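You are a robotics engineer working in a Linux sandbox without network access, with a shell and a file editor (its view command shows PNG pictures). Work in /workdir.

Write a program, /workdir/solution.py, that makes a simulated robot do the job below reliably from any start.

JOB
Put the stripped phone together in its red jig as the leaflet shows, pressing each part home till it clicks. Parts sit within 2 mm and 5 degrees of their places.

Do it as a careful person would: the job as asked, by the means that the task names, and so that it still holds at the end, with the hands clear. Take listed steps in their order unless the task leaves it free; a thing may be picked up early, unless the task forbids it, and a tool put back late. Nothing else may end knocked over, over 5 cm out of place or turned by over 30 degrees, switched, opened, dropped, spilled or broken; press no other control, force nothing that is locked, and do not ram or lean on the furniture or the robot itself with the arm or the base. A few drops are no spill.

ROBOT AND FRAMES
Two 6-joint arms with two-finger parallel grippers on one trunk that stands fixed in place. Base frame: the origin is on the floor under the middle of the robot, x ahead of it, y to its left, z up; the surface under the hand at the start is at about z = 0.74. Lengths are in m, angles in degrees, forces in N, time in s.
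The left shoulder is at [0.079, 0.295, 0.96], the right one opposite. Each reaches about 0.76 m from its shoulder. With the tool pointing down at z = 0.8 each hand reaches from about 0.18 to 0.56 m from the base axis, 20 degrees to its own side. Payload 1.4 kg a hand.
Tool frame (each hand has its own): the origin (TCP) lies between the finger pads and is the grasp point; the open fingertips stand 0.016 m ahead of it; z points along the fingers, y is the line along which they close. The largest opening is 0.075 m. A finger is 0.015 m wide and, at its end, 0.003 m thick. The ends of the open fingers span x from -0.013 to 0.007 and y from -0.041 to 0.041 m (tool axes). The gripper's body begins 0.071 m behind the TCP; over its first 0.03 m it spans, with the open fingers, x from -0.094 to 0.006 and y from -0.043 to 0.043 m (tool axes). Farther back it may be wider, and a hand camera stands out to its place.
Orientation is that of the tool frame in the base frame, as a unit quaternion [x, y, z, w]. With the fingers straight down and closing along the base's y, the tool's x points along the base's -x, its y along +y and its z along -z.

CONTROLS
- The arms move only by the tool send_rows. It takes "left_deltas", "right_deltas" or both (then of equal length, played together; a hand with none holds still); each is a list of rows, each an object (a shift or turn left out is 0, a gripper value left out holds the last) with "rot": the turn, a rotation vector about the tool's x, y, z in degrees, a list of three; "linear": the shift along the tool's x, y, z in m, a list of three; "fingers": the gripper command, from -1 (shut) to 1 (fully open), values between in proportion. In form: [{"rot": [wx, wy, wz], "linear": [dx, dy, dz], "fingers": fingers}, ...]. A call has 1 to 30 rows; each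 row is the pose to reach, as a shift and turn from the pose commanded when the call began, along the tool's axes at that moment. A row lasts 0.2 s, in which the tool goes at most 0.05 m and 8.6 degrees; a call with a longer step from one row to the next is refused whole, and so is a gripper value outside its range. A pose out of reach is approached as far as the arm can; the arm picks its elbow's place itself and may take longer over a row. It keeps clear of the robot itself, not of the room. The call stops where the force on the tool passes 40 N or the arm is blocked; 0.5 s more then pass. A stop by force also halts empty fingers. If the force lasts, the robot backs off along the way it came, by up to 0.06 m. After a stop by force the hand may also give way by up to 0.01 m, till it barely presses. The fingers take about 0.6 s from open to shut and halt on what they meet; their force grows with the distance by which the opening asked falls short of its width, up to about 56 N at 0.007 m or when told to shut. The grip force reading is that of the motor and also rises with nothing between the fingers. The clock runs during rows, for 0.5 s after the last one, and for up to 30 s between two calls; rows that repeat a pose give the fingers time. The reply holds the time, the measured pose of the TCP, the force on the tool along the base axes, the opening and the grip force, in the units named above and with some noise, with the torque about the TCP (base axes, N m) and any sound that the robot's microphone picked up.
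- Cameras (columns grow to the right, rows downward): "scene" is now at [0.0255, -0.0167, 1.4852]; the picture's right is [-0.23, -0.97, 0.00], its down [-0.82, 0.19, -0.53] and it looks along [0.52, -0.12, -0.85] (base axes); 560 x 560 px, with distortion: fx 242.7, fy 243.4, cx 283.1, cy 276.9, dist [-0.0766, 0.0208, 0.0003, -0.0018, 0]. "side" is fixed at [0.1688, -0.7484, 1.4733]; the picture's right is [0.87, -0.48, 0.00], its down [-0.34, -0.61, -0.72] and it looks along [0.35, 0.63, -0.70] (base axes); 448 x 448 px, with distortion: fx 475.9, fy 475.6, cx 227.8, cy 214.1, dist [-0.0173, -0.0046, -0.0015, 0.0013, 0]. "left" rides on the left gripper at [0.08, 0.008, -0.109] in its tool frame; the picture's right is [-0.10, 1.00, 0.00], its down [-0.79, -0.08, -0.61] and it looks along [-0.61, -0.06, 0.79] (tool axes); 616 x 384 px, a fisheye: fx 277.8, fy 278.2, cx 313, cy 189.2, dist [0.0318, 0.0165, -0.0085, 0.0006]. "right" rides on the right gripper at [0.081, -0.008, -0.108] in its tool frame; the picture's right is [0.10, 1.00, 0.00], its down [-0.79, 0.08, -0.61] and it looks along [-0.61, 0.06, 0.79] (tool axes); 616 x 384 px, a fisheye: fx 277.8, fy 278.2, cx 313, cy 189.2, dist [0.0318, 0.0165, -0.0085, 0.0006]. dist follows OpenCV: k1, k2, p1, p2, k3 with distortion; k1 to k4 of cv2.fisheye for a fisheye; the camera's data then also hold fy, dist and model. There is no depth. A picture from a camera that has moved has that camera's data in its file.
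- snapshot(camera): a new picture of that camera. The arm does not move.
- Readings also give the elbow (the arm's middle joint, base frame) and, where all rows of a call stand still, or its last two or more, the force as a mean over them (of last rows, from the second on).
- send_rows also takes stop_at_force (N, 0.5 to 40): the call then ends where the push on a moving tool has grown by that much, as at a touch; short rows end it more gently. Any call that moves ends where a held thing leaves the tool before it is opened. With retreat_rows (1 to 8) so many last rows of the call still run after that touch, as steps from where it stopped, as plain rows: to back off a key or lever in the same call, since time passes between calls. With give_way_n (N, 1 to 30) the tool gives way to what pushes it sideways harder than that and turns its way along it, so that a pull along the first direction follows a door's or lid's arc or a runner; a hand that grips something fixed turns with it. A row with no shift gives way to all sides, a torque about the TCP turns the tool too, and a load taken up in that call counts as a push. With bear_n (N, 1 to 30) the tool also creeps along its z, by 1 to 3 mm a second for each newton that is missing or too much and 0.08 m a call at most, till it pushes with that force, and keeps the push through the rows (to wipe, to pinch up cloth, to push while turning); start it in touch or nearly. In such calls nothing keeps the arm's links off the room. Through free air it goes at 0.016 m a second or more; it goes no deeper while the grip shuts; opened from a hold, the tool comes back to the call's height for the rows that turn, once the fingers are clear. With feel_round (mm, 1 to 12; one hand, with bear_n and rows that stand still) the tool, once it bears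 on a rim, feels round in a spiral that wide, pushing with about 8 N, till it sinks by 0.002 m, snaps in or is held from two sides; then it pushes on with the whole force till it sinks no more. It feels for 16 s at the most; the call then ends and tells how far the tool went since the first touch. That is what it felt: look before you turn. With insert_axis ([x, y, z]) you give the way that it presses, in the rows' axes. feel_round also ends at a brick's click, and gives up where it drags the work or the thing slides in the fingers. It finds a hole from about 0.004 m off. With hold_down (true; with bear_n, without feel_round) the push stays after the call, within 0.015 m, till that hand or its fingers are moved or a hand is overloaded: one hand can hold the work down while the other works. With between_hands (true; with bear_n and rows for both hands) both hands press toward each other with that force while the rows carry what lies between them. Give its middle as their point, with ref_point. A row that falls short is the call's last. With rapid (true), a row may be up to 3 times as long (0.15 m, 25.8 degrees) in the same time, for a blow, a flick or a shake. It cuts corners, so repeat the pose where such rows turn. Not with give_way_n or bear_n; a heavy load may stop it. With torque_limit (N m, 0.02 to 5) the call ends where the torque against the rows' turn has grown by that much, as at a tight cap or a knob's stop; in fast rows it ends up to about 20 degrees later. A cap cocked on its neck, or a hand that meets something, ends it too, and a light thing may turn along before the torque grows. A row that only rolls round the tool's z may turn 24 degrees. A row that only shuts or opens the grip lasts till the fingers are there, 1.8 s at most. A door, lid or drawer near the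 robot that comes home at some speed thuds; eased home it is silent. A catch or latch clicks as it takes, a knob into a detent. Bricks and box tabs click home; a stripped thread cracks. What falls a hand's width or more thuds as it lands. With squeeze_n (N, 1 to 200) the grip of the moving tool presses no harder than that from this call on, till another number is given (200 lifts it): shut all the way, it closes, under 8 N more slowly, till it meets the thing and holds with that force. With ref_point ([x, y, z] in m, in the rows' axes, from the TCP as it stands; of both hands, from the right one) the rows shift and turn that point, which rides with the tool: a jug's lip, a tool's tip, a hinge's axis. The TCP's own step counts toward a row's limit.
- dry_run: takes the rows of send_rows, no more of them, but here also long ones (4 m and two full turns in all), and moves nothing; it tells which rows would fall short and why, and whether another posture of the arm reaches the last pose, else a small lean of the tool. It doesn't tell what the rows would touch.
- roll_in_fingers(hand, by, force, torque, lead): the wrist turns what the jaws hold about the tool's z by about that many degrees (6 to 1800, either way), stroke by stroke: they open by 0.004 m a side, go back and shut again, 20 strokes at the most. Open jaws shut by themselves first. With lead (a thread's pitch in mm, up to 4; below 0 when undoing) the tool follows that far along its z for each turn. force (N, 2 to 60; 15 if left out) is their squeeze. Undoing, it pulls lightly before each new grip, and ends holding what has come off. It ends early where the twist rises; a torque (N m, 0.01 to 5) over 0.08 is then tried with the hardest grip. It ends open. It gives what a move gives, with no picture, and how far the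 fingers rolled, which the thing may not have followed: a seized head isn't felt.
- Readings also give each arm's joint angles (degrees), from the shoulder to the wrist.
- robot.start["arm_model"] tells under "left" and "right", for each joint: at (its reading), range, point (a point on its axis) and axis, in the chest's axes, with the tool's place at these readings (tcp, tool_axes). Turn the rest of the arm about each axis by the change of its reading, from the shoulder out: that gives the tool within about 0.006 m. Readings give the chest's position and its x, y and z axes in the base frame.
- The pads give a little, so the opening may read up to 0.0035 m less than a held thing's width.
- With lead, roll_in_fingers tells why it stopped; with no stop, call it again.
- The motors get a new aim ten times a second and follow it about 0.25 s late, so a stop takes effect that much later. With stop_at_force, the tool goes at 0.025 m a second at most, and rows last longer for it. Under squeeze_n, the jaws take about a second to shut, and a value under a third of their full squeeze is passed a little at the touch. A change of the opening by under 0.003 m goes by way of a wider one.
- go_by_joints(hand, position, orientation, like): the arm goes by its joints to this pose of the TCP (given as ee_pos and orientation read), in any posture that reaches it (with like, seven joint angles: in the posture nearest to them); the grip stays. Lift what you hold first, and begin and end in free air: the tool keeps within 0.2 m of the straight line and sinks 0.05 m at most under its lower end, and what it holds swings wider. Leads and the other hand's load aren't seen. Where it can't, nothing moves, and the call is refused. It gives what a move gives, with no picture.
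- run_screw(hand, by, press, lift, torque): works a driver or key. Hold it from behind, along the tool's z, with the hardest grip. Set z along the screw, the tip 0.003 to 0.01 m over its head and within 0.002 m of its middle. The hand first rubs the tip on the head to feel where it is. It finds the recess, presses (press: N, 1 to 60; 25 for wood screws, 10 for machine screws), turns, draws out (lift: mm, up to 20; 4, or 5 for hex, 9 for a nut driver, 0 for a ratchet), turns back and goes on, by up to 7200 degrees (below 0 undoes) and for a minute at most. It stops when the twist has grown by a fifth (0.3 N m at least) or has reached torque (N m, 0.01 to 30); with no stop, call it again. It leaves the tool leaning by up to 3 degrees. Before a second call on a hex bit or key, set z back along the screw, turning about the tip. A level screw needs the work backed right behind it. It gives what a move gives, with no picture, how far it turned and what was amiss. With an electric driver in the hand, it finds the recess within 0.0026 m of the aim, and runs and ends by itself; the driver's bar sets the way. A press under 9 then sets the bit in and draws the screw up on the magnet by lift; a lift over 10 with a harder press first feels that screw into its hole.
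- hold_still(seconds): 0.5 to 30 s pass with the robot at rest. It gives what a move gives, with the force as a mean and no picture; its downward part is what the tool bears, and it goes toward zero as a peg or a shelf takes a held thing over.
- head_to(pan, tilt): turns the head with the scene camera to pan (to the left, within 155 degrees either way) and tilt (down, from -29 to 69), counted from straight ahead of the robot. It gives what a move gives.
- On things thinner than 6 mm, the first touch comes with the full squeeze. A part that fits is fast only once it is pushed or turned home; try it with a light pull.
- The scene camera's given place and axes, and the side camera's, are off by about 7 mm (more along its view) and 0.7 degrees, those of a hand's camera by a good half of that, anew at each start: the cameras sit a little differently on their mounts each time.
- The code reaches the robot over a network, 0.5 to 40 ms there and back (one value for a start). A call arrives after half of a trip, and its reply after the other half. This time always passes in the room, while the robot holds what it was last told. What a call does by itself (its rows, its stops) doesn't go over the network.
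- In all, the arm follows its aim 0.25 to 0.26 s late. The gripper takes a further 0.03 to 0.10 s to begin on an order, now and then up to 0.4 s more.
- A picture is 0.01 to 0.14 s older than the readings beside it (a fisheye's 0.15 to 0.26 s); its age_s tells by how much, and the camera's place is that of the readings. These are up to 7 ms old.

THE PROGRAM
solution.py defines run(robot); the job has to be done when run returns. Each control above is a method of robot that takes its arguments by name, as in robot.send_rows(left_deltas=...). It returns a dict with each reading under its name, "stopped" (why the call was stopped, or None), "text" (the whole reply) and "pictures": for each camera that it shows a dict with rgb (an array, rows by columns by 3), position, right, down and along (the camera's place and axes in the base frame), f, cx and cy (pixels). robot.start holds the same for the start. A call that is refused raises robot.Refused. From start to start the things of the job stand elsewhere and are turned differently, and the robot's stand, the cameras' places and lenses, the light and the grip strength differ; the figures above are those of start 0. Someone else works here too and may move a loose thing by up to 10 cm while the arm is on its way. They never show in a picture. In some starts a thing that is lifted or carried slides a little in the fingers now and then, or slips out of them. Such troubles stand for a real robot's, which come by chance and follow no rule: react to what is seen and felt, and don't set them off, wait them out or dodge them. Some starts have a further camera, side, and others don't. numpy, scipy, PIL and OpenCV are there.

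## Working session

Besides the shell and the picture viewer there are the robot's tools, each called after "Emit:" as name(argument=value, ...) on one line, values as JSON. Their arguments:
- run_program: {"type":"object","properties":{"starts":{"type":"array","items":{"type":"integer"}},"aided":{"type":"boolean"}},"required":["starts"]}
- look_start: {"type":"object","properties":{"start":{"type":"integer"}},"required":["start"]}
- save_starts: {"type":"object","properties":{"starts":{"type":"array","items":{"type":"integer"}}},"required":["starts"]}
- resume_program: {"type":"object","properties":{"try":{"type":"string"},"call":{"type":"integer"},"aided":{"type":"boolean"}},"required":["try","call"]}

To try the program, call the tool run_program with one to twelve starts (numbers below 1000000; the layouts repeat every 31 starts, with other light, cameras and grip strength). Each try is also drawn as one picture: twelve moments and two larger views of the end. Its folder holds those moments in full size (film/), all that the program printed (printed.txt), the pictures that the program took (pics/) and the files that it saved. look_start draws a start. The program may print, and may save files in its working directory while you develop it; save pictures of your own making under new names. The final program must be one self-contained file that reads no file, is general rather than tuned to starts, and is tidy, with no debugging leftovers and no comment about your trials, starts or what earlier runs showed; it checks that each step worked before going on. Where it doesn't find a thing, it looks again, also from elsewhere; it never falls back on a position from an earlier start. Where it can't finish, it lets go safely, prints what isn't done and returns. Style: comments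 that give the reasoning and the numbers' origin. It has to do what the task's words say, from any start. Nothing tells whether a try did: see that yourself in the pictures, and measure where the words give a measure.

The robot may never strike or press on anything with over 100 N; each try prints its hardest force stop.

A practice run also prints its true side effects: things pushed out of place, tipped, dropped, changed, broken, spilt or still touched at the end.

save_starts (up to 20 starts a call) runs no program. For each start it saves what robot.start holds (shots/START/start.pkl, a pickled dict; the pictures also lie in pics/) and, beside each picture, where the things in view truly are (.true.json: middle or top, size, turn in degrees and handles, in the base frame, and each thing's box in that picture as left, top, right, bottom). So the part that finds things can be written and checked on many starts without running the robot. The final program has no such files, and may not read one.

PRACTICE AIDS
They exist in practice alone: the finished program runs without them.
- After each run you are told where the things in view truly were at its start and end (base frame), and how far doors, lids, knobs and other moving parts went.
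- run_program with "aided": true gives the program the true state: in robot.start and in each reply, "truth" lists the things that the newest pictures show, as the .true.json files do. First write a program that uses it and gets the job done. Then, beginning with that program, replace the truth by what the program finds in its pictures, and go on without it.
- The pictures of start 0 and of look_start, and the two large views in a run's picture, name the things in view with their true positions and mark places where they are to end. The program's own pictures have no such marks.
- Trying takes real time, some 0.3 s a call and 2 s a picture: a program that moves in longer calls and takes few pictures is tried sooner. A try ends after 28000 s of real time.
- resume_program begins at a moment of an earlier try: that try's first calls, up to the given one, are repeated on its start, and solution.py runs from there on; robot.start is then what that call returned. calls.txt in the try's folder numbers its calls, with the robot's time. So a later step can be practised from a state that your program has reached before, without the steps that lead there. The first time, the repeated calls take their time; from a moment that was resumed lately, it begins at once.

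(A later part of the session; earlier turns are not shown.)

```bash
cd /workdir; ls; ls src dev | head -100; wc -l src/*.py; cat dev/mk.sh; cat dev/sec.sh
```

```text
dev
ds
ds2
ds3
pics
runs
shots
solution.py
src
start0
tr.py
dev:
D.py
L.py
b1.py
b2.py
base0.py
base1.py
bias.py
body.py
chas.py
crop.py
dropres.py
drops.py
ds.py
dump3.py
dump4.py
e1.py
e10.py
e2.py
e3.py
e4.py
e5.py
e6.py
e7.py
e8.py
e9.py
ed.py
endtruth.py
f1.py
f2.py
fin.py
fin2.py
g1.py
g2.py
h1.py
h3.py
h4.py
h5.py
h6.py
h7.py
h8.py
j1.py
j2.py
jump.py
jump2.py
k2.py
kin.py
kinfit.py
lag.py
lay.py
mk.sh
mont.py
o1.py
outl.py
p1.py
p2.py
p3.py
p4.py
p5.py
p6.py
p7.py
p8.py
p9.py
plan.py
plan2.py
r1.py
reach.py
rp.py
s1.py
scores.py
sec.sh
show.py
slip2.py
slips.py
t1.py
t2.py
t3.py
v1.py
v10.py
v11.py
v12.py
v13.py
v2.py
v3.py
v4.py
v5.py
v6.py
v7.py
v8.py
v9.py
vis.py
wrap.py

src:
a_geo.py
b_view.py
c_fingers.py
d_things.py
e_plate.py
f_arm.py
   92 src/a_geo.py
  249 src/b_view.py
   52 src/c_fingers.py
  106 src/d_things.py
   79 src/e_plate.py
  154 src/f_arm.py
  232 src/g_hand.py
  687 src/h_job.py
 1651 total
cd /workdir; cat src/*.py dev/wrap.py dev/$1.py > solution.py; python3 -c "compile(open('solution.py').read(),'s','exec')"
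# sec.sh run part [from] [to]
awk -v p="$2" '/=====/{on=index($0,p)} on' runs/$1/notes.txt | grep -v "held search" | sed -e 's/  */ /g' -e 's/\([0-9]\.[0-9][0-9]\)[0-9]*/\1/g' -e 's/the commanded pose.*//' | sed -n "${3:-1},${4:-50}p" | cut -c1-150
```

```bash
cd /workdir; cat src/h_job.py
```

```text
# ---------------------------------------------------------------- the job

ASIDE = {"left": pose(upright(45), (215, 480, 950)), "right": pose(upright(-45), (215, -480, 950))}
WAITING = {"left": pose(upright(0), (330, 330, 835)), "right": pose(upright(0), (330, -330, 835))}
CARRY = 40.0
SQUEEZE = 20.0


def level(T, z):
    return flat(T[0, 3], T[1, 3], z, yaw_of(T))


def is_level(T):
    return T[2, 2] > np.cos(DEG)


def offset(P, S):
    """How far P lies from S along the axes of S, and how far it is turned."""
    return unstep(inv(S) @ P)[[0, 1, 5]]


def gap(plate, T, points):
    """How far the nearest of the points lies outside the plate at T; below 0 if inside."""
    return (abs(carry(inv(T), points)[..., :2]) - plate.size / 2).max(-1).min()


def rim(thing, T):
    return carry(T, along_edges(at_height(outline(*thing.size), 0), 12))


def rest_of(part):
    return LARGE if part in LARGE_PARTS else SMALL


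class Job:
    def __init__(self, robot):
        self.robot, self.reckoning, self.sounds = robot, Reckoning(), []
        self.left, self.right = self.hands = [Hand(robot, name, self.reckoning, self.sounds) for name in FOOT]
        self.beside = {SMALL: self.left, LARGE: self.right, JIG: self.right}
        self.lies = {}          # where the parts lie that have left their posts
        self.fitted = []
        self.heard = 0          # how many of the sounds came before the present part was taken up
        self.laid_with = {}     # the grip with which each part was laid in
        self.misses = []        # the parts and headings of the grips that have failed
        self.not_at = []        # the parts and places at which they were looked for in vain
        self.dropped = None     # a part that has slipped out and is yet to be looked for
        self.borrowed = {}      # where the rests stood before they were pulled nearer

    # ------------------------------------------------------------ what is where

    def place(self, plate):
        return self.reckoning.place(plate.name)

    def seat(self, part):
        return self.place(JIG) @ part.seat

    def where(self, part):
        return self.lies.get(part, self.place(rest_of(part)) @ part.slot)

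    def clicks(self):
        """How many parts are home, going by the sounds."""
        return self.sounds.count("snap") - self.sounds.count("pop")

    def snapped(self):
        return self.sounds[self.heard:][-1:] == ["snap"]

    def ground(self, points, but):
        """The height of whatever stands at each of these points, leaving out one part."""
        blocks = [(p.size, self.place(p), p.top) for p in (JIG, SMALL, LARGE)]
        blocks.append((PANEL.size, self.place(JIG), CHASSIS))
        for p in ORDER:
            blocks += [(p.post, self.place(rest_of(p)) @ post, 0) for post in p.posts]
            if p is not but and not (p is FRAME and p in self.fitted):
                blocks.append((p.size, self.where(p), p.top))
        z = np.full(len(points), TABLE)
        for size, T, top in blocks:
            xy = (points[:, :2] - T[:2, 3]) @ np.linalg.inv(T[:2, :2]).T
            z = np.where((abs(xy) < size / 2).all(1), np.maximum(z, xy @ T[2, :2] + T[2, 3] + top), z)
        return z

    def settled(self, part, T):
        """The pose in which the part comes to lie if it is let go at T: with its middle as low as can be."""
        for P in (shifted(self.seat(part), z=PROUD), self.place(rest_of(part)) @ part.slot):
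            if norm((T - P)[:2, 3]) < 5:
                return level(T, P[2, 3])
        xy = grid(part.size - 3, 2.5)
        z = self.ground(carry(level(T, 0), at_height(xy, 0)), part)
        # Slopes have a price, so that it stays level unless it overhangs by more than 2.5 mm.
        *both_ways, middle = linprog([2.5] * 4 + [1], -np.c_[xy, -xy, np.ones(len(xy))], -z).x
        a, b = np.subtract(both_ways[:2], both_ways[2:])
        if np.hypot(a, b) > 0.7:
            # From so steep a lean it slides off.
            return level(T, z.min())
        return level(T, middle) @ step([0, 0, 0, np.arctan(b) / DEG, -np.arctan(a) / DEG, 0])

    def blocked(self, grip, room=10):
        """How high over the part's underside the fingers, opened with so much room, meet something."""
        points = [(x, side * (grip.width / 2 + y), z) for z, near, far, thick in np.linspace(*TIP, 5)
                  for x in np.linspace(near, far, 5) for y in np.linspace(2, room / 2 + thick, 3) for side in (-1, 1)]
        points = carry(grip.at(self.where(grip.part)), points)
        return (self.ground(points, grip.part) - points[:, 2]).max()

    def as_now(self, plate):
        """The plate without the parts that have left it."""
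        left = [p for p in ORDER if rest_of(p) is plate and (p not in self.lies or self.on_post(p))]
        return plate if plate is JIG else rest(plate.name, plate.size, left)

    def overview(self, plates):
        """Finds plates with the head camera, with the arms out of its way."""
        for hand in self.hands:
            hand.reset(ASIDE[hand.name])
        for pan in (None, 0, -25, 25):
            if pan is not None:
                self.robot.head_to(pan=pan, tilt=55)
            view = View(self.robot.snapshot(camera="scene")["pictures"]["scene"])
            bench = inv(view.told) @ flat(500, -150, TABLE)
            colour, free = view.from_above(bench, 170, 5)
            view.grey = np.median(colour[free], 0)
            for plate in list(plates):
                if plate.name in self.reckoning.slot:
                    T, score = next(search(view, self.as_now(plate), inv(view.told) @ self.place(plate), 220, 40))
                else:
                    T, score = next(search(view, plate, bench, 450))
                note("overview", plate.name, (view.told @ T)[:2, 3], yaw_of(view.told @ T), score)
                if score > 0.34:
                    self.reckoning.put(plate.name, view.told @ T, (12, 2))
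                    plates = [p for p in plates if p is not plate]
            if not plates:
                return
        raise Setback(f"the {plates[0].name} isn't to be seen")

    def approach(self, plate):
        """Takes a closer look at a plate that the head camera has found to within 30 mm."""
        hand = self.beside[plate]
        self.use(hand)
        hand.arrive(self.over(hand, self.place(plate)[:3, 3], 110), 110, opening=75)
        view = hand.look()
        # From afar, a plate's ends are hard to tell apart.
        T = inv(hand.camera()) @ self.place(plate)
        found = [next(search(view, self.as_now(plate), T @ flat(0, 0, 0, yaw), 55, 10)) for yaw in (0, 90, 180, 270)]
        best = np.argmax([score for _, score in found])
        note("turns", plate.name, np.array([score for _, score in found]), offset(found[best][0], T))
        if best:
            self.reckoning.put(plate.name, self.place(plate) @ flat(0, 0, 0, 90 * best), (12, 2))
        hand.sight(view, plate, found[best][0])
        hand.arrive(self.over(hand, self.place(plate)[:3, 3], 60), 60)
        if plate not in self.look(hand).plates:
            raise Setback(f"the {plate.name} isn't where it seemed")

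    def survey(self):
        """Finds the plates, and lets each arm learn its errors from them."""
        self.reckoning.forget()
        self.overview([JIG, SMALL, LARGE])
        for plate, hand in self.beside.items():
            self.approach(plate)
            if plate is not LARGE:
                # Between the jig and the small rest, both arms see both.
                hand.arrive(self.over(hand, (self.place(JIG) + self.place(SMALL))[:3, 3] / 2, 90), 60)
                self.look(hand)

    def find_again(self, plate):
        """Looks for a rest from afar and from close by; says whether it has been moved."""
        before = self.place(plate)
        self.overview([plate])
        self.approach(plate)
        return abs(offset(self.place(plate), before)).max() > 12

    def over(self, hand, point, height, side=0):
        """A pose from which the hand's camera sees a point well: as far out as the arm allows.

        With a side given, 1 or -1, the wrist may roll that way, which takes the camera 170 mm farther.
        """
        foot = FOOT[hand.name][:2]
        out = point[:2] - foot
        heading = np.arctan2(out[1], out[0]) / DEG
        if side and norm(out) > 440:
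            R = upright(heading + 90 * side)
            return tip_at(R, np.r_[foot + out * min(1, 485 / norm(out)) - 30 * R[:2, 0], TABLE + height])
        far = np.clip(norm(out) + 30, 280, 440)
        R = upright(heading, np.clip((norm(out) - far) / 8, 0, 20))
        return tip_at(R, np.r_[foot + out / norm(out) * far, TABLE + height])

    def look(self, hand, view=None):
        """A picture from the hand; the plates in it tell where the hand truly is."""
        view, tip = view or hand.look(), hand.tip()
        near = sorted((JIG, SMALL, LARGE), key=lambda p: gap(p, self.place(p), tip))
        view.plates = [p for p in near if gap(p, self.place(p), tip) < 70 + tip[2] - TABLE and hand.sight(view, p)]
        note("look", self.robot.n, hand.name, [p.name for p in view.plates], "innov", hand.tip() - tip)
        return view

    def matches(self, camera, view, part, P, reach, turns):
        """Where the part matches the picture near P, and how well; the best first."""
        for T, score in search(view, part, inv(camera) @ P, reach, turns):
            T, eye = camera @ T, camera[:3, 3]
            for _ in range(2):
                # The height that it is taken to lie at shifts it along the line of sight.
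                top, rise = carry(T, (0, 0, part.top)), self.settled(part, T)[2, 3] - T[2, 3]
                T = shifted(T, *(top - eye) * rise / (top[2] - eye[2]))
            yield self.settled(part, T), score

    def locate(self, hand, view, part, half):
        """Finds the part near where it is thought to lie."""
        camera, before = hand.camera(), self.where(part)
        P, score = next(self.matches(camera, view, part, before, half, 10 + half / 2))
        note("locate", part.name, round(score, 2), offset(P, before))
        # The farther from its expected place, the better the match has to be.
        if score < np.interp(norm(offset(P, before)[:2]), (3, 10), (0.18, 0.3)):
            raise Lost(f"the {part.name} isn't there")
        spread = [2, 2, 0.1, 0.2, 0.2, 4] if is_level(P) else [3, 3, 2, 5, 5, 5]
        T = camera @ fit_faces(view, part.faces, part.paints, inv(camera) @ P, spread)[0]
        self.lies[part] = level(T, P[2, 3]) if is_level(P) else T
        note("   fit", offset(self.lies[part], before), round(self.lies[part][2, 3] - TABLE, 1), "tilt", np.arccos([P[2, 2] - 1e-9, T[2, 2] - 1e-9]) / DEG, tr(self.robot, part, self))
        return self.lies[part]

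    def hide_others(self, camera, view, part):
        """Leaves out of a picture what might be mistaken for the part, or for its edges."""
        for other in ORDER:
            if other is not part and (other not in self.fitted or other.radius < 15):
                view.hide(carry(inv(camera) @ self.where(other), np.vstack(other.faces)), 1)
            if part.radius < 15 and other.radius < 15:
                post = inv(camera) @ self.place(SMALL) @ other.slot
                view.hide(carry(post, at_height(outline(*other.post), SMALL.top - POSTS, -2)), 1)
        walls = [(p.size, self.place(p), 0, p.top) for p in (JIG, SMALL, LARGE)]
        if part not in (FRAME, PANEL):
            walls.append((PANEL.size, self.place(JIG), JIG.top, CHASSIS))
        for size, T, low, high in walls:
            for k in range(4):
                view.hide(carry(inv(camera) @ T, at_height(outline(*size)[[k - 1, k]], low, high)), 1)

    def candidates(self, camera, view, part, around):
        """The likeliest poses of the part, close to its last and within 130 mm of a place, with their scores."""
        yield next(self.matches(camera, view, part, self.where(part), 15, 25))
        self.hide_others(camera, view, part)
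        for P, _ in islice(self.matches(camera, view, part, level(around, TABLE + 6), 130, 180), 4):
            yield next(self.matches(camera, view, part, P, 6, 18))

    def hunt(self, part):
        """Looks for a part that has slipped, or been moved with or without its rest."""
        last = self.where(part)
        if self.on_post(part) and self.find_again(rest_of(part)):
            self.lies.pop(part, None)
            return
        best, most = last, 0.2
        # Beyond the rests stand other people's things, so the hands look there from this side.
        low, high = (300, self.place(LARGE)[1, 3] - 90, 0), (600, self.place(SMALL)[1, 3] + 90, np.inf)
        for k, (x, y) in enumerate(((0, 0), (60, 0), (-70, 0), (0, 120), (0, -120), (-70, 140), (-70, -140))):
            around = shifted(last, x, y)
            hand = min(self.hands, key=lambda hand: norm(FOOT[hand.name] - around[:3, 3]))
            self.use(hand)
            hand.arrive(self.over(hand, np.clip(around[:3, 3], low, high), 70, (-1) ** k), 60, opening=75)
            view = self.look(hand)
            for P, score in self.candidates(hand.camera(), view, part, around):
                # It mostly lies close by, seldom over 110 mm away or where it wasn't before.
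                score *= np.interp(norm((P - last)[:2, 3]), (15, 40, 110, 220), (1.15, 1, 1, 0.75))
                score *= 0.6 ** any(p is part and norm((P - T)[:2, 3]) < 6 for p, T in self.not_at)
                note("hunt", P[:3, 3], round(yaw_of(P)), round(np.arccos(P[2, 2] - 1e-9) / DEG), score, tr(self.robot, part, self))
                if score > most:
                    best, most = P, score
            # The part itself mostly scores over 0.5, other things seldom over 0.45.
            if most > 0.62 - 0.04 * k:
                break
        self.lies[part] = best

    # ------------------------------------------------------------ handling

    def use(self, hand):
        """Sends the other hand out of this one's way."""
        for other in self.hands:
            if other is not hand:
                self.park(other)

    def park(self, hand):
        if norm((WAITING[hand.name] - hand.tool())[:3, 3]) > 30 and hand.tip()[2] < TABLE + 160:
            path = hand.rise(max(TABLE + 60 - hand.tip()[2], 1))
            hand.send(path + hand.swing(path[-1], hand.joints(WAITING[hand.name])))

    def choose(self, hand, part, across, poses, least=0, fit=lambda grip: True):
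        """The most upright grip that the arm can take with the part at each of these poses,
        at the last with the least leeway given."""
        def worth(grip):
            room = [min(leeway(inverse(hand.name, grip.at(T, h))) for h in (0, 25)) for T in poses]
            if room[-1] < least or min(room[:-1], default=0) < 0:
                return -np.inf
            return (min(*room, 16) - 0.2 * abs(grip.lean) - 0.1 * abs(grip.along)
                    - 4 * self.misses.count((part, grip.heading)))
        ranked = sorted(((worth(grip), grip) for grip in grips(part, across)), key=lambda pair: -pair[0])
< truncated lines 287-387 >
...p.seat)) < 4]
        return max(PROUD + 2, max(tops + [CHASSIS + 0.8]) + 1.2 + max(tips, 0) - part.seat[2, 3])

    def measure_hold(self, view, grip, held):
        """The held part's pose in the tool's frame. It may have slid along the jaws, but hardly else."""
        part, T = grip.part, self.right.in_camera @ held
        along = np.array([1.0, 0.0] if grip.heading % 180 == 0 else [0.0, 1.0])
        found, score = next(search(view, part, T, 0.6 + 12 * along, 0, shown=0.15))
        note("held search", score, offset(found, T))
        if score < 0.1:
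            raise Setback(f"the {part.name} doesn't sit right in the fingers")
        # The outline tells much about a large part, but a small one's is mixed up with shadows.
        free = (part.radius / 55) ** 2
        spread = np.r_[0.15 + free * along, 0.15 + free / 2, 0.15 + free * along[::-1], 0.5]
        T, spread = fit_faces(view, part.faces, part.paints, T @ flat(*along * offset(found, T)[:2], 0), spread)
        note("in hand", unstep(inv(self.right.in_camera @ held) @ T), spread, self.right.opening)
        return inv(self.right.in_camera) @ T

    def lay_in(self):
        """Brings the part in the right hand over its seat, and lets it go just above."""
        hand = self.right
        grip, as_taken = hand.held
        part, held = grip.part, as_taken
        self.laid_with[part] = grip
        height = self.hover(part, -carry(inv(held), TIP_END)[2])

        def near(within):
            miss = unstep(inv(self.seat(part)) @ hand.tool() @ held)
            note("   miss", miss, hand.force, tr(self.robot, part, self) if within == 0.9 + 0.1 * look else "")
            return (norm(miss[:2]) + abs(miss[5]) * DEG * part.radius / 2 < within
                    and abs(miss[2] - height) < 2 * within and not hand.touches())
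        hand.arrive(shifted(self.seat(part), z=height + 3) @ inv(held), CARRY)
        # Should the part snap in while it is held, lifting it would pull the phone out of the jig.
        for look in range(5):
            if self.snapped():
                break
            self.check_hold(hand)
            view = hand.look()
            held = self.measure_hold(view, grip, as_taken)
            hand.held = grip, held
            view.hide(carry(hand.in_camera @ held, np.vstack(part.faces)), 2)
            if JIG not in self.look(hand, view).plates:
                raise Setback("the jig isn't in sight")
            if near(0.9 + 0.1 * look):
                break
            # Friction allows no small corrections, so the hand comes down afresh till it is near enough.
            for k in range(12):
                hand.arrive(shifted(self.seat(part), z=height) @ inv(held))
                if self.snapped() or near(0.65 + 0.05 * k):
                    break
                height += 0.3 * hand.touches()
            hand.relax()
        self.let_go(hand, 7)
        note("opened", unstep(inv(self.seat(part)) @ hand.tool() @ held))
        hand.send(hand.rise(20))

    def stance(self, grip):
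        """Tool axes for pressing. Leaning tips would tip a small part, so the hand stands as upright
        as it can; with the wrist rolled sideways it reaches 50 mm farther."""
        point = shifted(self.seat(grip.part) @ grip.part.push, z=25)[:3, 3]
        out = point - FOOT["right"]
        heading = np.arctan2(out[1], out[0]) / DEG
        own = wrap(yaw_of(self.seat(grip.part)) + grip.heading - heading)
        for lean, roll in product(range(40), (own, np.copysign(95, own))):
            R = upright(heading, lean) @ turn(2, -roll)
            if leeway(inverse("right", tip_at(R, point))) > 10:
                return R
        raise Setback(f"the {grip.part.name}'s seat is out of reach")

    def inspect(self, grip):
        """A picture of the part at its seat, from the stance in which it is pressed."""
        point = carry(self.seat(grip.part), (0, 0, grip.part.height + 10))
        self.right.arrive(tip_at(self.stance(grip), point), CHASSIS + 10, opening=min(75, grip.width + 12))
        return self.look(self.right)

    def press(self, grip):
        """Presses on the part with the shut fingertips, harder and harder, till something clicks."""
        hand, part, heard = self.right, grip.part, len(self.sounds)
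        top = part.top if part.radius > 10 else part.height
        T = tip_at(self.stance(grip), carry(self.where(part) @ part.push, (0, 0, top)))
        hand.arrive(shifted(T, z=8), opening=0)
        if part.push[0, 3]:
            self.look(hand)
        hand.arrive(T, press=2)
        note("touch", (hand.tool() - T)[:3, 3], hand.force, "lean", round(np.arccos(-T[2, 2]) / DEG))
        # A part that lies right goes in with 2 to 4 N, a large one with up to 9 N.
        for last, force in ((2, 4), (4, 6), (6, 9), (9, 13))[:2 if part.radius < 20 else 4]:
            if "snap" in self.sounds[heard:]:
                break
            hand.send([hand.q + hand.lag + hand.load((0, 0, -f)) for f in np.linspace(last, force, 3)[1:]])
            note("press", force, (hand.tool() - T)[:3, 3], hand.force)
        hand.send(hand.rise(20))

    def pull(self, plate, target):
        """Slides a rest over the bench by a free post."""
        hand, slot = self.beside[plate], HANDLE[plate].slot
        post = Thing("post", [Piece(None, HANDLE[plate].post, plate.top - POSTS, 0)])
        grip = self.choose(hand, post, "xy", [T @ slot for T in (self.place(plate), target)])
        if grip is None:
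            raise Setback(f"the {plate.name} is out of reach")
        self.use(hand)
        hand.arrive(grip.at(self.place(plate) @ slot, 16), CARRY, opening=grip.width + 20)
        self.reckoning.loosen(plate.name)
        if plate not in self.look(hand).plates:
            self.find_again(plate)
            return
        start = self.place(plate)
        hand.arrive(grip.at(start @ slot, -5))
        hand.grip(0, 7, squeeze_n=40)
        note("handle", grip, hand.opening)
        if abs(hand.opening - grip.width) < 4:
            hold, way = inv(start) @ hand.tool(), unstep(inv(start) @ target)
            path = [hand.joints(start @ step(t * way) @ hold) for t in np.linspace(0, 1, int(norm(way) / 5) + 3)]
            lead = hand.STICK * np.clip(np.gradient(path, axis=0) / 0.15, -1, 1)
            try:
                hand.send(list(path + 0.6 * lead + hand.load((0, 0, -2))) + path[-1:])
            finally:
                self.reckoning.put(plate.name, hand.tool() @ inv(hold), (8, 3))
            note("pulled", offset(self.place(plate), target), hand.force, hand.opening)
        hand.grip(grip.width + 16, 3)
        hand.arrive(grip.at(self.place(plate) @ slot, 40))
        self.look(hand)
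        note("rest at", offset(self.place(plate), target))

    def too_far(self, part, P, spare):
        """Whether the part at P could be taken only with a nearly straight arm, which is unsteady."""
        if part in LARGE_PARTS:
            return not self.seating_grip(part, P, least=spare)
        return min(norm(P[:2, 3] - foot[:2]) for foot in FOOT.values()) > 555

    def bring_nearer(self, part):
        """Pulls the part's rest just so far that all that is left on it is well within reach, if it can."""
        plate = rest_of(part)
        start, foot = self.place(plate), FOOT[self.beside[plate].name]
        left = [p for p in self.to_do() if rest_of(p) is plate]

        def will_do(T):
            swept = np.vstack([rim(plate, start @ step(t * unstep(inv(start) @ T))) for t in (0.25, 0.5, 1)])
            clear = min(15, gap(JIG, self.place(JIG), rim(plate, start)))
            return (max(norm((T @ p.slot)[:2, 3] - foot[:2]) for p in left) < 505
                    and gap(JIG, self.place(JIG), swept) >= clear
                    and gap(plate, T, rim(JIG, self.place(JIG))) > 0)
        for x, y, yaw in sorted(product(range(0, -241, -10), range(-60, 61, 20), (0, -10, 10, -20, 20)), key=norm):
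            T = shifted(start, x, y) @ flat(0, 0, 0, yaw)
            if will_do(T) and not self.too_far(part, T @ part.slot, 16):
                note("pull by", x, y, yaw)
                self.borrowed.setdefault(plate, start)
                self.lies.pop(part, None)
                self.pull(plate, T)
                return True
        return False

    # ------------------------------------------------------------ the steps

    def take_to_seat(self, part):
        """Brings the part one stage nearer to its seat."""
        P = self.where(part)
        if (self.on_post(part) and HANDLE[rest_of(part)] in self.fitted and self.too_far(part, P, 8)
                and self.bring_nearer(part)):
            return

        def as_usual(grip):
            # The small parts are taken flush with the tips, as only level ground allows.
            if part in self.laid_with and norm((P - self.seat(part))[:2, 3]) < 5:
                return True
            height = self.blocked(grip)
            return height < 1 and (height > -1 or part in LARGE_PARTS and self.on_post(part))
        grip = is_level(P) and self.seating_grip(part, P, fit=as_usual)
        note("stage", part.name, P[:3, 3], yaw_of(P), grip)
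        if grip:
            if self.pick(self.right, grip):
                self.lay_in()
            return
        hands = sorted(self.hands, key=lambda hand: norm(FOOT[hand.name] - P[:3, 3]))
        for most, least, hand in product((1, 2.5, 5, 30), (0, -25), hands):
            grip = self.choose(hand, part, "y" if part.size[0] > 70 else "xy", [P], least,
                               lambda grip: self.blocked(grip) < most)
            note("relay", hand.name, most, grip)
            if grip:
                if self.pick(hand, grip, least):
                    self.set_down(hand)
                return
        raise Lost(f"the {part.name} is out of reach")

    def lies_right(self, grip, within):
        """Whether the part lies near enough to its seat to be pressed. A click doesn't straighten it."""
        part = grip.part
        miss = offset(self.locate(self.right, self.inspect(grip), part, 8), self.seat(part))
        note("lies", miss)
        return norm(miss[:2]) < within and abs(miss[2]) < min(3.6, 2 / part.radius / DEG)

    def press_home(self, part):
        """Presses the part, if it lies at its seat, till it clicks; says whether it has."""
        if part not in self.laid_with or norm(offset(self.where(part), self.seat(part))[:2]) > 8:
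            return False
        for first in (True, False):
            if self.snapped():
                break
            # A gentle press does no harm, so the first is tried even if the part seems rather far off.
            if not self.lies_right(self.laid_with[part], 2.6 if first or "snap" in self.sounds[self.heard:] else 1.4):
                return False
            self.press(self.laid_with[part])
        note("HOME?", self.sounds[self.heard:], tr(self.robot, part, self))
        return "snap" in self.sounds[self.heard:]

    def mend(self):
        """A pop tells that a part has come out, but not which: those on top are pressed again."""
        last = self.fitted[-1]
        on_top = [p for i, p in enumerate(self.fitted)
                  if all(gap(q, q.seat, (p.seat @ p.push)[:3, 3]) > 0 for q in self.fitted[i + 1:])]
        for part in sorted(on_top, key=lambda p: (p is last, gap(last, last.seat, rim(p, p.seat)))):
            if self.clicks() >= len(self.fitted):
                return
            note("mend", part.name)
            grip = self.laid_with[part]
            if norm(offset(self.locate(self.right, self.inspect(grip), part, 8), self.seat(part))[:2]) > 4:
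                self.fitted.remove(part)
                return
            self.lies[part] = self.seat(part)
            self.press(grip)

    def recover(self):
        """After a setback: whatever is still held is laid down, and the hands go clear."""
        # A stop sets the commanded poses of both hands to where they stand.
        self.left.stopped = self.right.stopped = self.left.stopped or self.right.stopped
        for hand in self.hands:
            if hand.held and not self.holds(hand) and not self.snapped():
                self.dropped = hand.held[0].part
            if hand.held and (self.snapped() or not self.holds(hand)):
                self.let_go(hand, 10)
            if hand.stopped:
                hand.start_afresh()
            if hand.held:
                self.set_down(hand)
        if self.dropped:
            part, self.dropped = self.dropped, None
            self.hunt(part)

    def fit(self, part):
        """Takes the part a stage farther; says whether it is home."""
        try:
            if not self.press_home(part):
                self.take_to_seat(part)
                return False
        except Lost:
            self.not_at.append((part, self.where(part)))
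            self.hunt(part)
            raise
        self.lies[part] = self.seat(part)
        self.fitted = [p for p in ORDER if p is part or p in self.fitted]
        return True

    def put_back(self, plate):
        if abs(offset(self.place(plate), self.borrowed[plate])).max() < 20:
            return True
        self.pull(plate, self.borrowed[plate])
        return False

    def leave(self):
        for hand in self.hands:
            self.park(hand)

    def attempt(self, tries, action, *things):
        """Repeats an action as long as it meets a setback or says False; says whether it got through."""
        for _ in range(tries):
            try:
                self.recover()
                if action(*things) is not False:
                    return True
            except (Setback, self.robot.Refused) as trouble:
                print(f"Setback: {trouble}.")
        return False

    def to_do(self):
        return [part for part in ORDER if part not in self.fitted]

    def assemble(self):
        # Each part covers or holds earlier ones, so work ends at the first that won't go in.
        for _ in range(len(ORDER) + 5):
            self.heard = len(self.sounds)
            note("=====", [p.name for p in self.to_do()[:1]], self.robot.n, self.robot.last["clock"], self.clicks())
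            if not self.to_do() or not self.attempt(16, self.fit, self.to_do()[0]):
                return
            self.attempt(2, self.mend)


def run(robot):
    job = Job(robot)
    if job.attempt(3, job.survey):
        job.assemble()
    for plate in job.borrowed:
        if not job.attempt(5, job.put_back, plate):
            print(f"Not done: the {plate.name} isn't back in its place.")
    if not job.attempt(3, job.leave):
        print("Not done: the hands aren't clear.")
    if job.to_do():
        print("Not fitted:", ", ".join(part.name for part in job.to_do()))
    elif job.clicks() < len(ORDER):
        print("Not sure: a part popped out and wasn't heard to go home again.")
    else:
        print("All parts have clicked home.")
```

```bash
cd /workdir; sed -n 283,392p src/h_job.py
```

```text
                return -np.inf
            return (min(*room, 16) - 0.2 * abs(grip.lean) - 0.1 * abs(grip.along)
                    - 4 * self.misses.count((part, grip.heading)))
        ranked = sorted(((worth(grip), grip) for grip in grips(part, across)), key=lambda pair: -pair[0])
        return next((grip for value, grip in ranked if value > -np.inf and fit(grip)), None)

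    def sees_end(self, grip, height=4.0):
        """Whether one of the jig's ends is in sight with the part held over its seat."""
        view, hand = View(self.right.picture), self.right
        jig = hand.in_camera @ inv(grip.at(grip.part.seat, height))
        hide_gripper(view, hand.in_camera, grip.width)
        view.hide(carry(jig @ shifted(grip.part.seat, z=height), np.vstack(grip.part.faces)), 2)
        points = [[(side * x, y, JIG.top) for side in (-1, 1) for y in range(-48, 49, 3)] for x in (86, 97)]
        return view.sample(view.project(carry(jig, points)))[1].all(0).sum() >= 8

    def seating_grip(self, part, *poses, least=0, fit=lambda grip: True):
        return self.choose(self.right, part, part.across, [self.seat(part), *poses], least,
                           lambda grip: fit(grip) and self.sees_end(grip))

    def pick(self, hand, grip, least=0):
        """Takes the part from where it lies; says False if it lies too differently for this grip."""
        part, before, self.heard = grip.part, self.where(grip.part), len(self.sounds)
        in_phone = gap(PANEL, self.place(JIG), before[:3, 3]) < 0
        self.use(hand)
        around = self.ground(carry(before, at_height(grid(part.size + 60, 5), 0)), part).max()
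        room = 9 if in_phone or self.blocked(grip, 16) > 1 else 16
        hand.arrive(grip.at(before, max(16, around + 9 - before[2, 3])), CARRY, opening=min(75, grip.width + room))
        if gap(rest_of(part), self.place(rest_of(part)), before[:3, 3]) < 0:
            self.reckoning.loosen(rest_of(part).name)
        P = self.locate(hand, self.look(hand), part, 8 if in_phone else 25)
        if abs(unstep(inv(before) @ P)).max() > 12 or leeway(inverse(hand.name, grip.at(P))) < least - 4:
            return False
        # On a post, and over the phone's pocket walls, the tips go by sight. On the bench, and beside
        # the flex on the battery, they go down till they touch what the part lies on.
        by_sight = self.on_post(part) or in_phone and part is not FLEX
        tips = part.tips if self.on_post(part) else min(0.8, part.top - 1.1) if by_sight else 0.0
        touch = 0.0 if by_sight else 2.0
        T = grip.at(P, tips)

        def near(more):
            miss = unstep(inv(T) @ hand.tool())
            note("pick miss", miss, hand.force)
            return norm(miss[:2]) < 1.6 + more and abs(miss[2]) < (0.5 if in_phone else 0.9) + more + touch
        for k in range(10 if by_sight else 3):
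            hand.arrive(T, press=touch)
            if near(0.1 * k):
                if by_sight:
                    hand.relax()
                if near(0.1 * k + 0.4):
                    break
        if (hand.tool() - T)[2, 3] < part.top + 2.5:
            # Shutting farther than needed for the squeeze would only make a miss worse.
            hand.grip(grip.width - 5, 7, press=touch, squeeze_n=SQUEEZE)
        note("closed", hand.opening, hand.reply[hand.name + "_grasp_force"], unstep(inv(T) @ hand.tool()))
        if not hand.squeezes() or not -3 < hand.opening - grip.width < 1.5:
            self.misses.append((part, grip.heading))
            hand.grip(min(75, grip.width + 9), 3)
            # After every second miss, it is in doubt whether the part is there at all.
            raise (Setback if sum(p is part for p, _ in self.misses) % 2 else Lost)(
                f"the fingers missed the {part.name}")
        # The jaws have centred the part and turned it square to themselves.
        x, _, z = (flat(0, 0, 0, -grip.heading) @ inv(P) @ hand.tool() @ inv(grip.tool))[:3, 3]
        hand.held = grip, inv(Grip(part, grip.heading, grip.lean, grip.along + x).at(np.eye(4), 0 if touch else z))
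        return True

    def on_post(self, part):
        P = self.where(part)
        return is_level(P) and abs(P[2, 3] - TABLE - POSTS) < 0.1 and gap(JIG, self.place(JIG), P[:3, 3]) > 0

    def holds(self, hand):
        return hand.squeezes() and abs(hand.opening - hand.held[0].width) < 3.5

    def check_hold(self, hand):
        if not self.holds(hand):
            raise Setback(f"the {hand.held[0].part.name} slipped")

    def let_go(self, hand, room, press=0.0):
        grip, held = hand.held
        self.lies[grip.part], hand.held = self.settled(grip.part, hand.tool() @ held), None
        hand.grip(min(75, grip.width + room), 2, press=press)

    def set_down(self, hand):
        """Lays the held part on the bare bench, where and how the right hand can best take it."""
        grip, held = hand.held
        second = self.seating_grip(grip.part)
        nearest = -75 if hand is self.left else -200    # the left arm must stay clear of the right
        others = [(p, self.place(p)) for p in (JIG, SMALL, LARGE)]
        others += [(p, P) for p, P in self.lies.items() if p is not grip.part and p not in self.fitted]

        def worth(T):
            clear = min(gap(p, P, T[:3, 3]) for p, P in others) - grip.part.radius
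            room = min(leeway(inverse(hand.name, T @ inv(held))), leeway(inverse("right", second.at(T))))
            return (min(clear, 45) + 2 * min(room, 20) - 0.05 * abs(wrap(yaw_of(T) + second.heading))
                    - 0.03 * norm(T[:3, 3] - self.place(JIG)[:3, 3]))
        spot = max((flat(x, y, TABLE, yaw) for x in (310, 340, 370) for y in range(nearest, 101, 25)
                    for yaw in range(-180, 180, 15)), key=worth)
        note("spot", spot[:2, 3], yaw_of(spot), worth(spot), second)
        low = min(0.0, carry(inv(held), TIP_END)[2])
        hand.arrive(shifted(spot, z=-low) @ inv(held), CARRY, press=2)
        self.check_hold(hand)
        self.let_go(hand, 14, press=1)

    def hover(self, part, tips):
        """How high over its seat a part, with the tips so far under it, is clear of rims and neighbours."""
        tops = [p.seat[2, 3] + p.height for p in self.fitted if gap(part, part.seat, rim(p, p.seat)) < 4]
        return max(PROUD + 2, max(tops + [CHASSIS + 0.8]) + 1.2 + max(tips, 0) - part.seat[2, 3])

    def measure_hold(self, view, grip, held):
        """The held part's pose in the tool's frame. It may have slid along the jaws, but hardly else."""
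        part, T = grip.part, self.right.in_camera @ held
```

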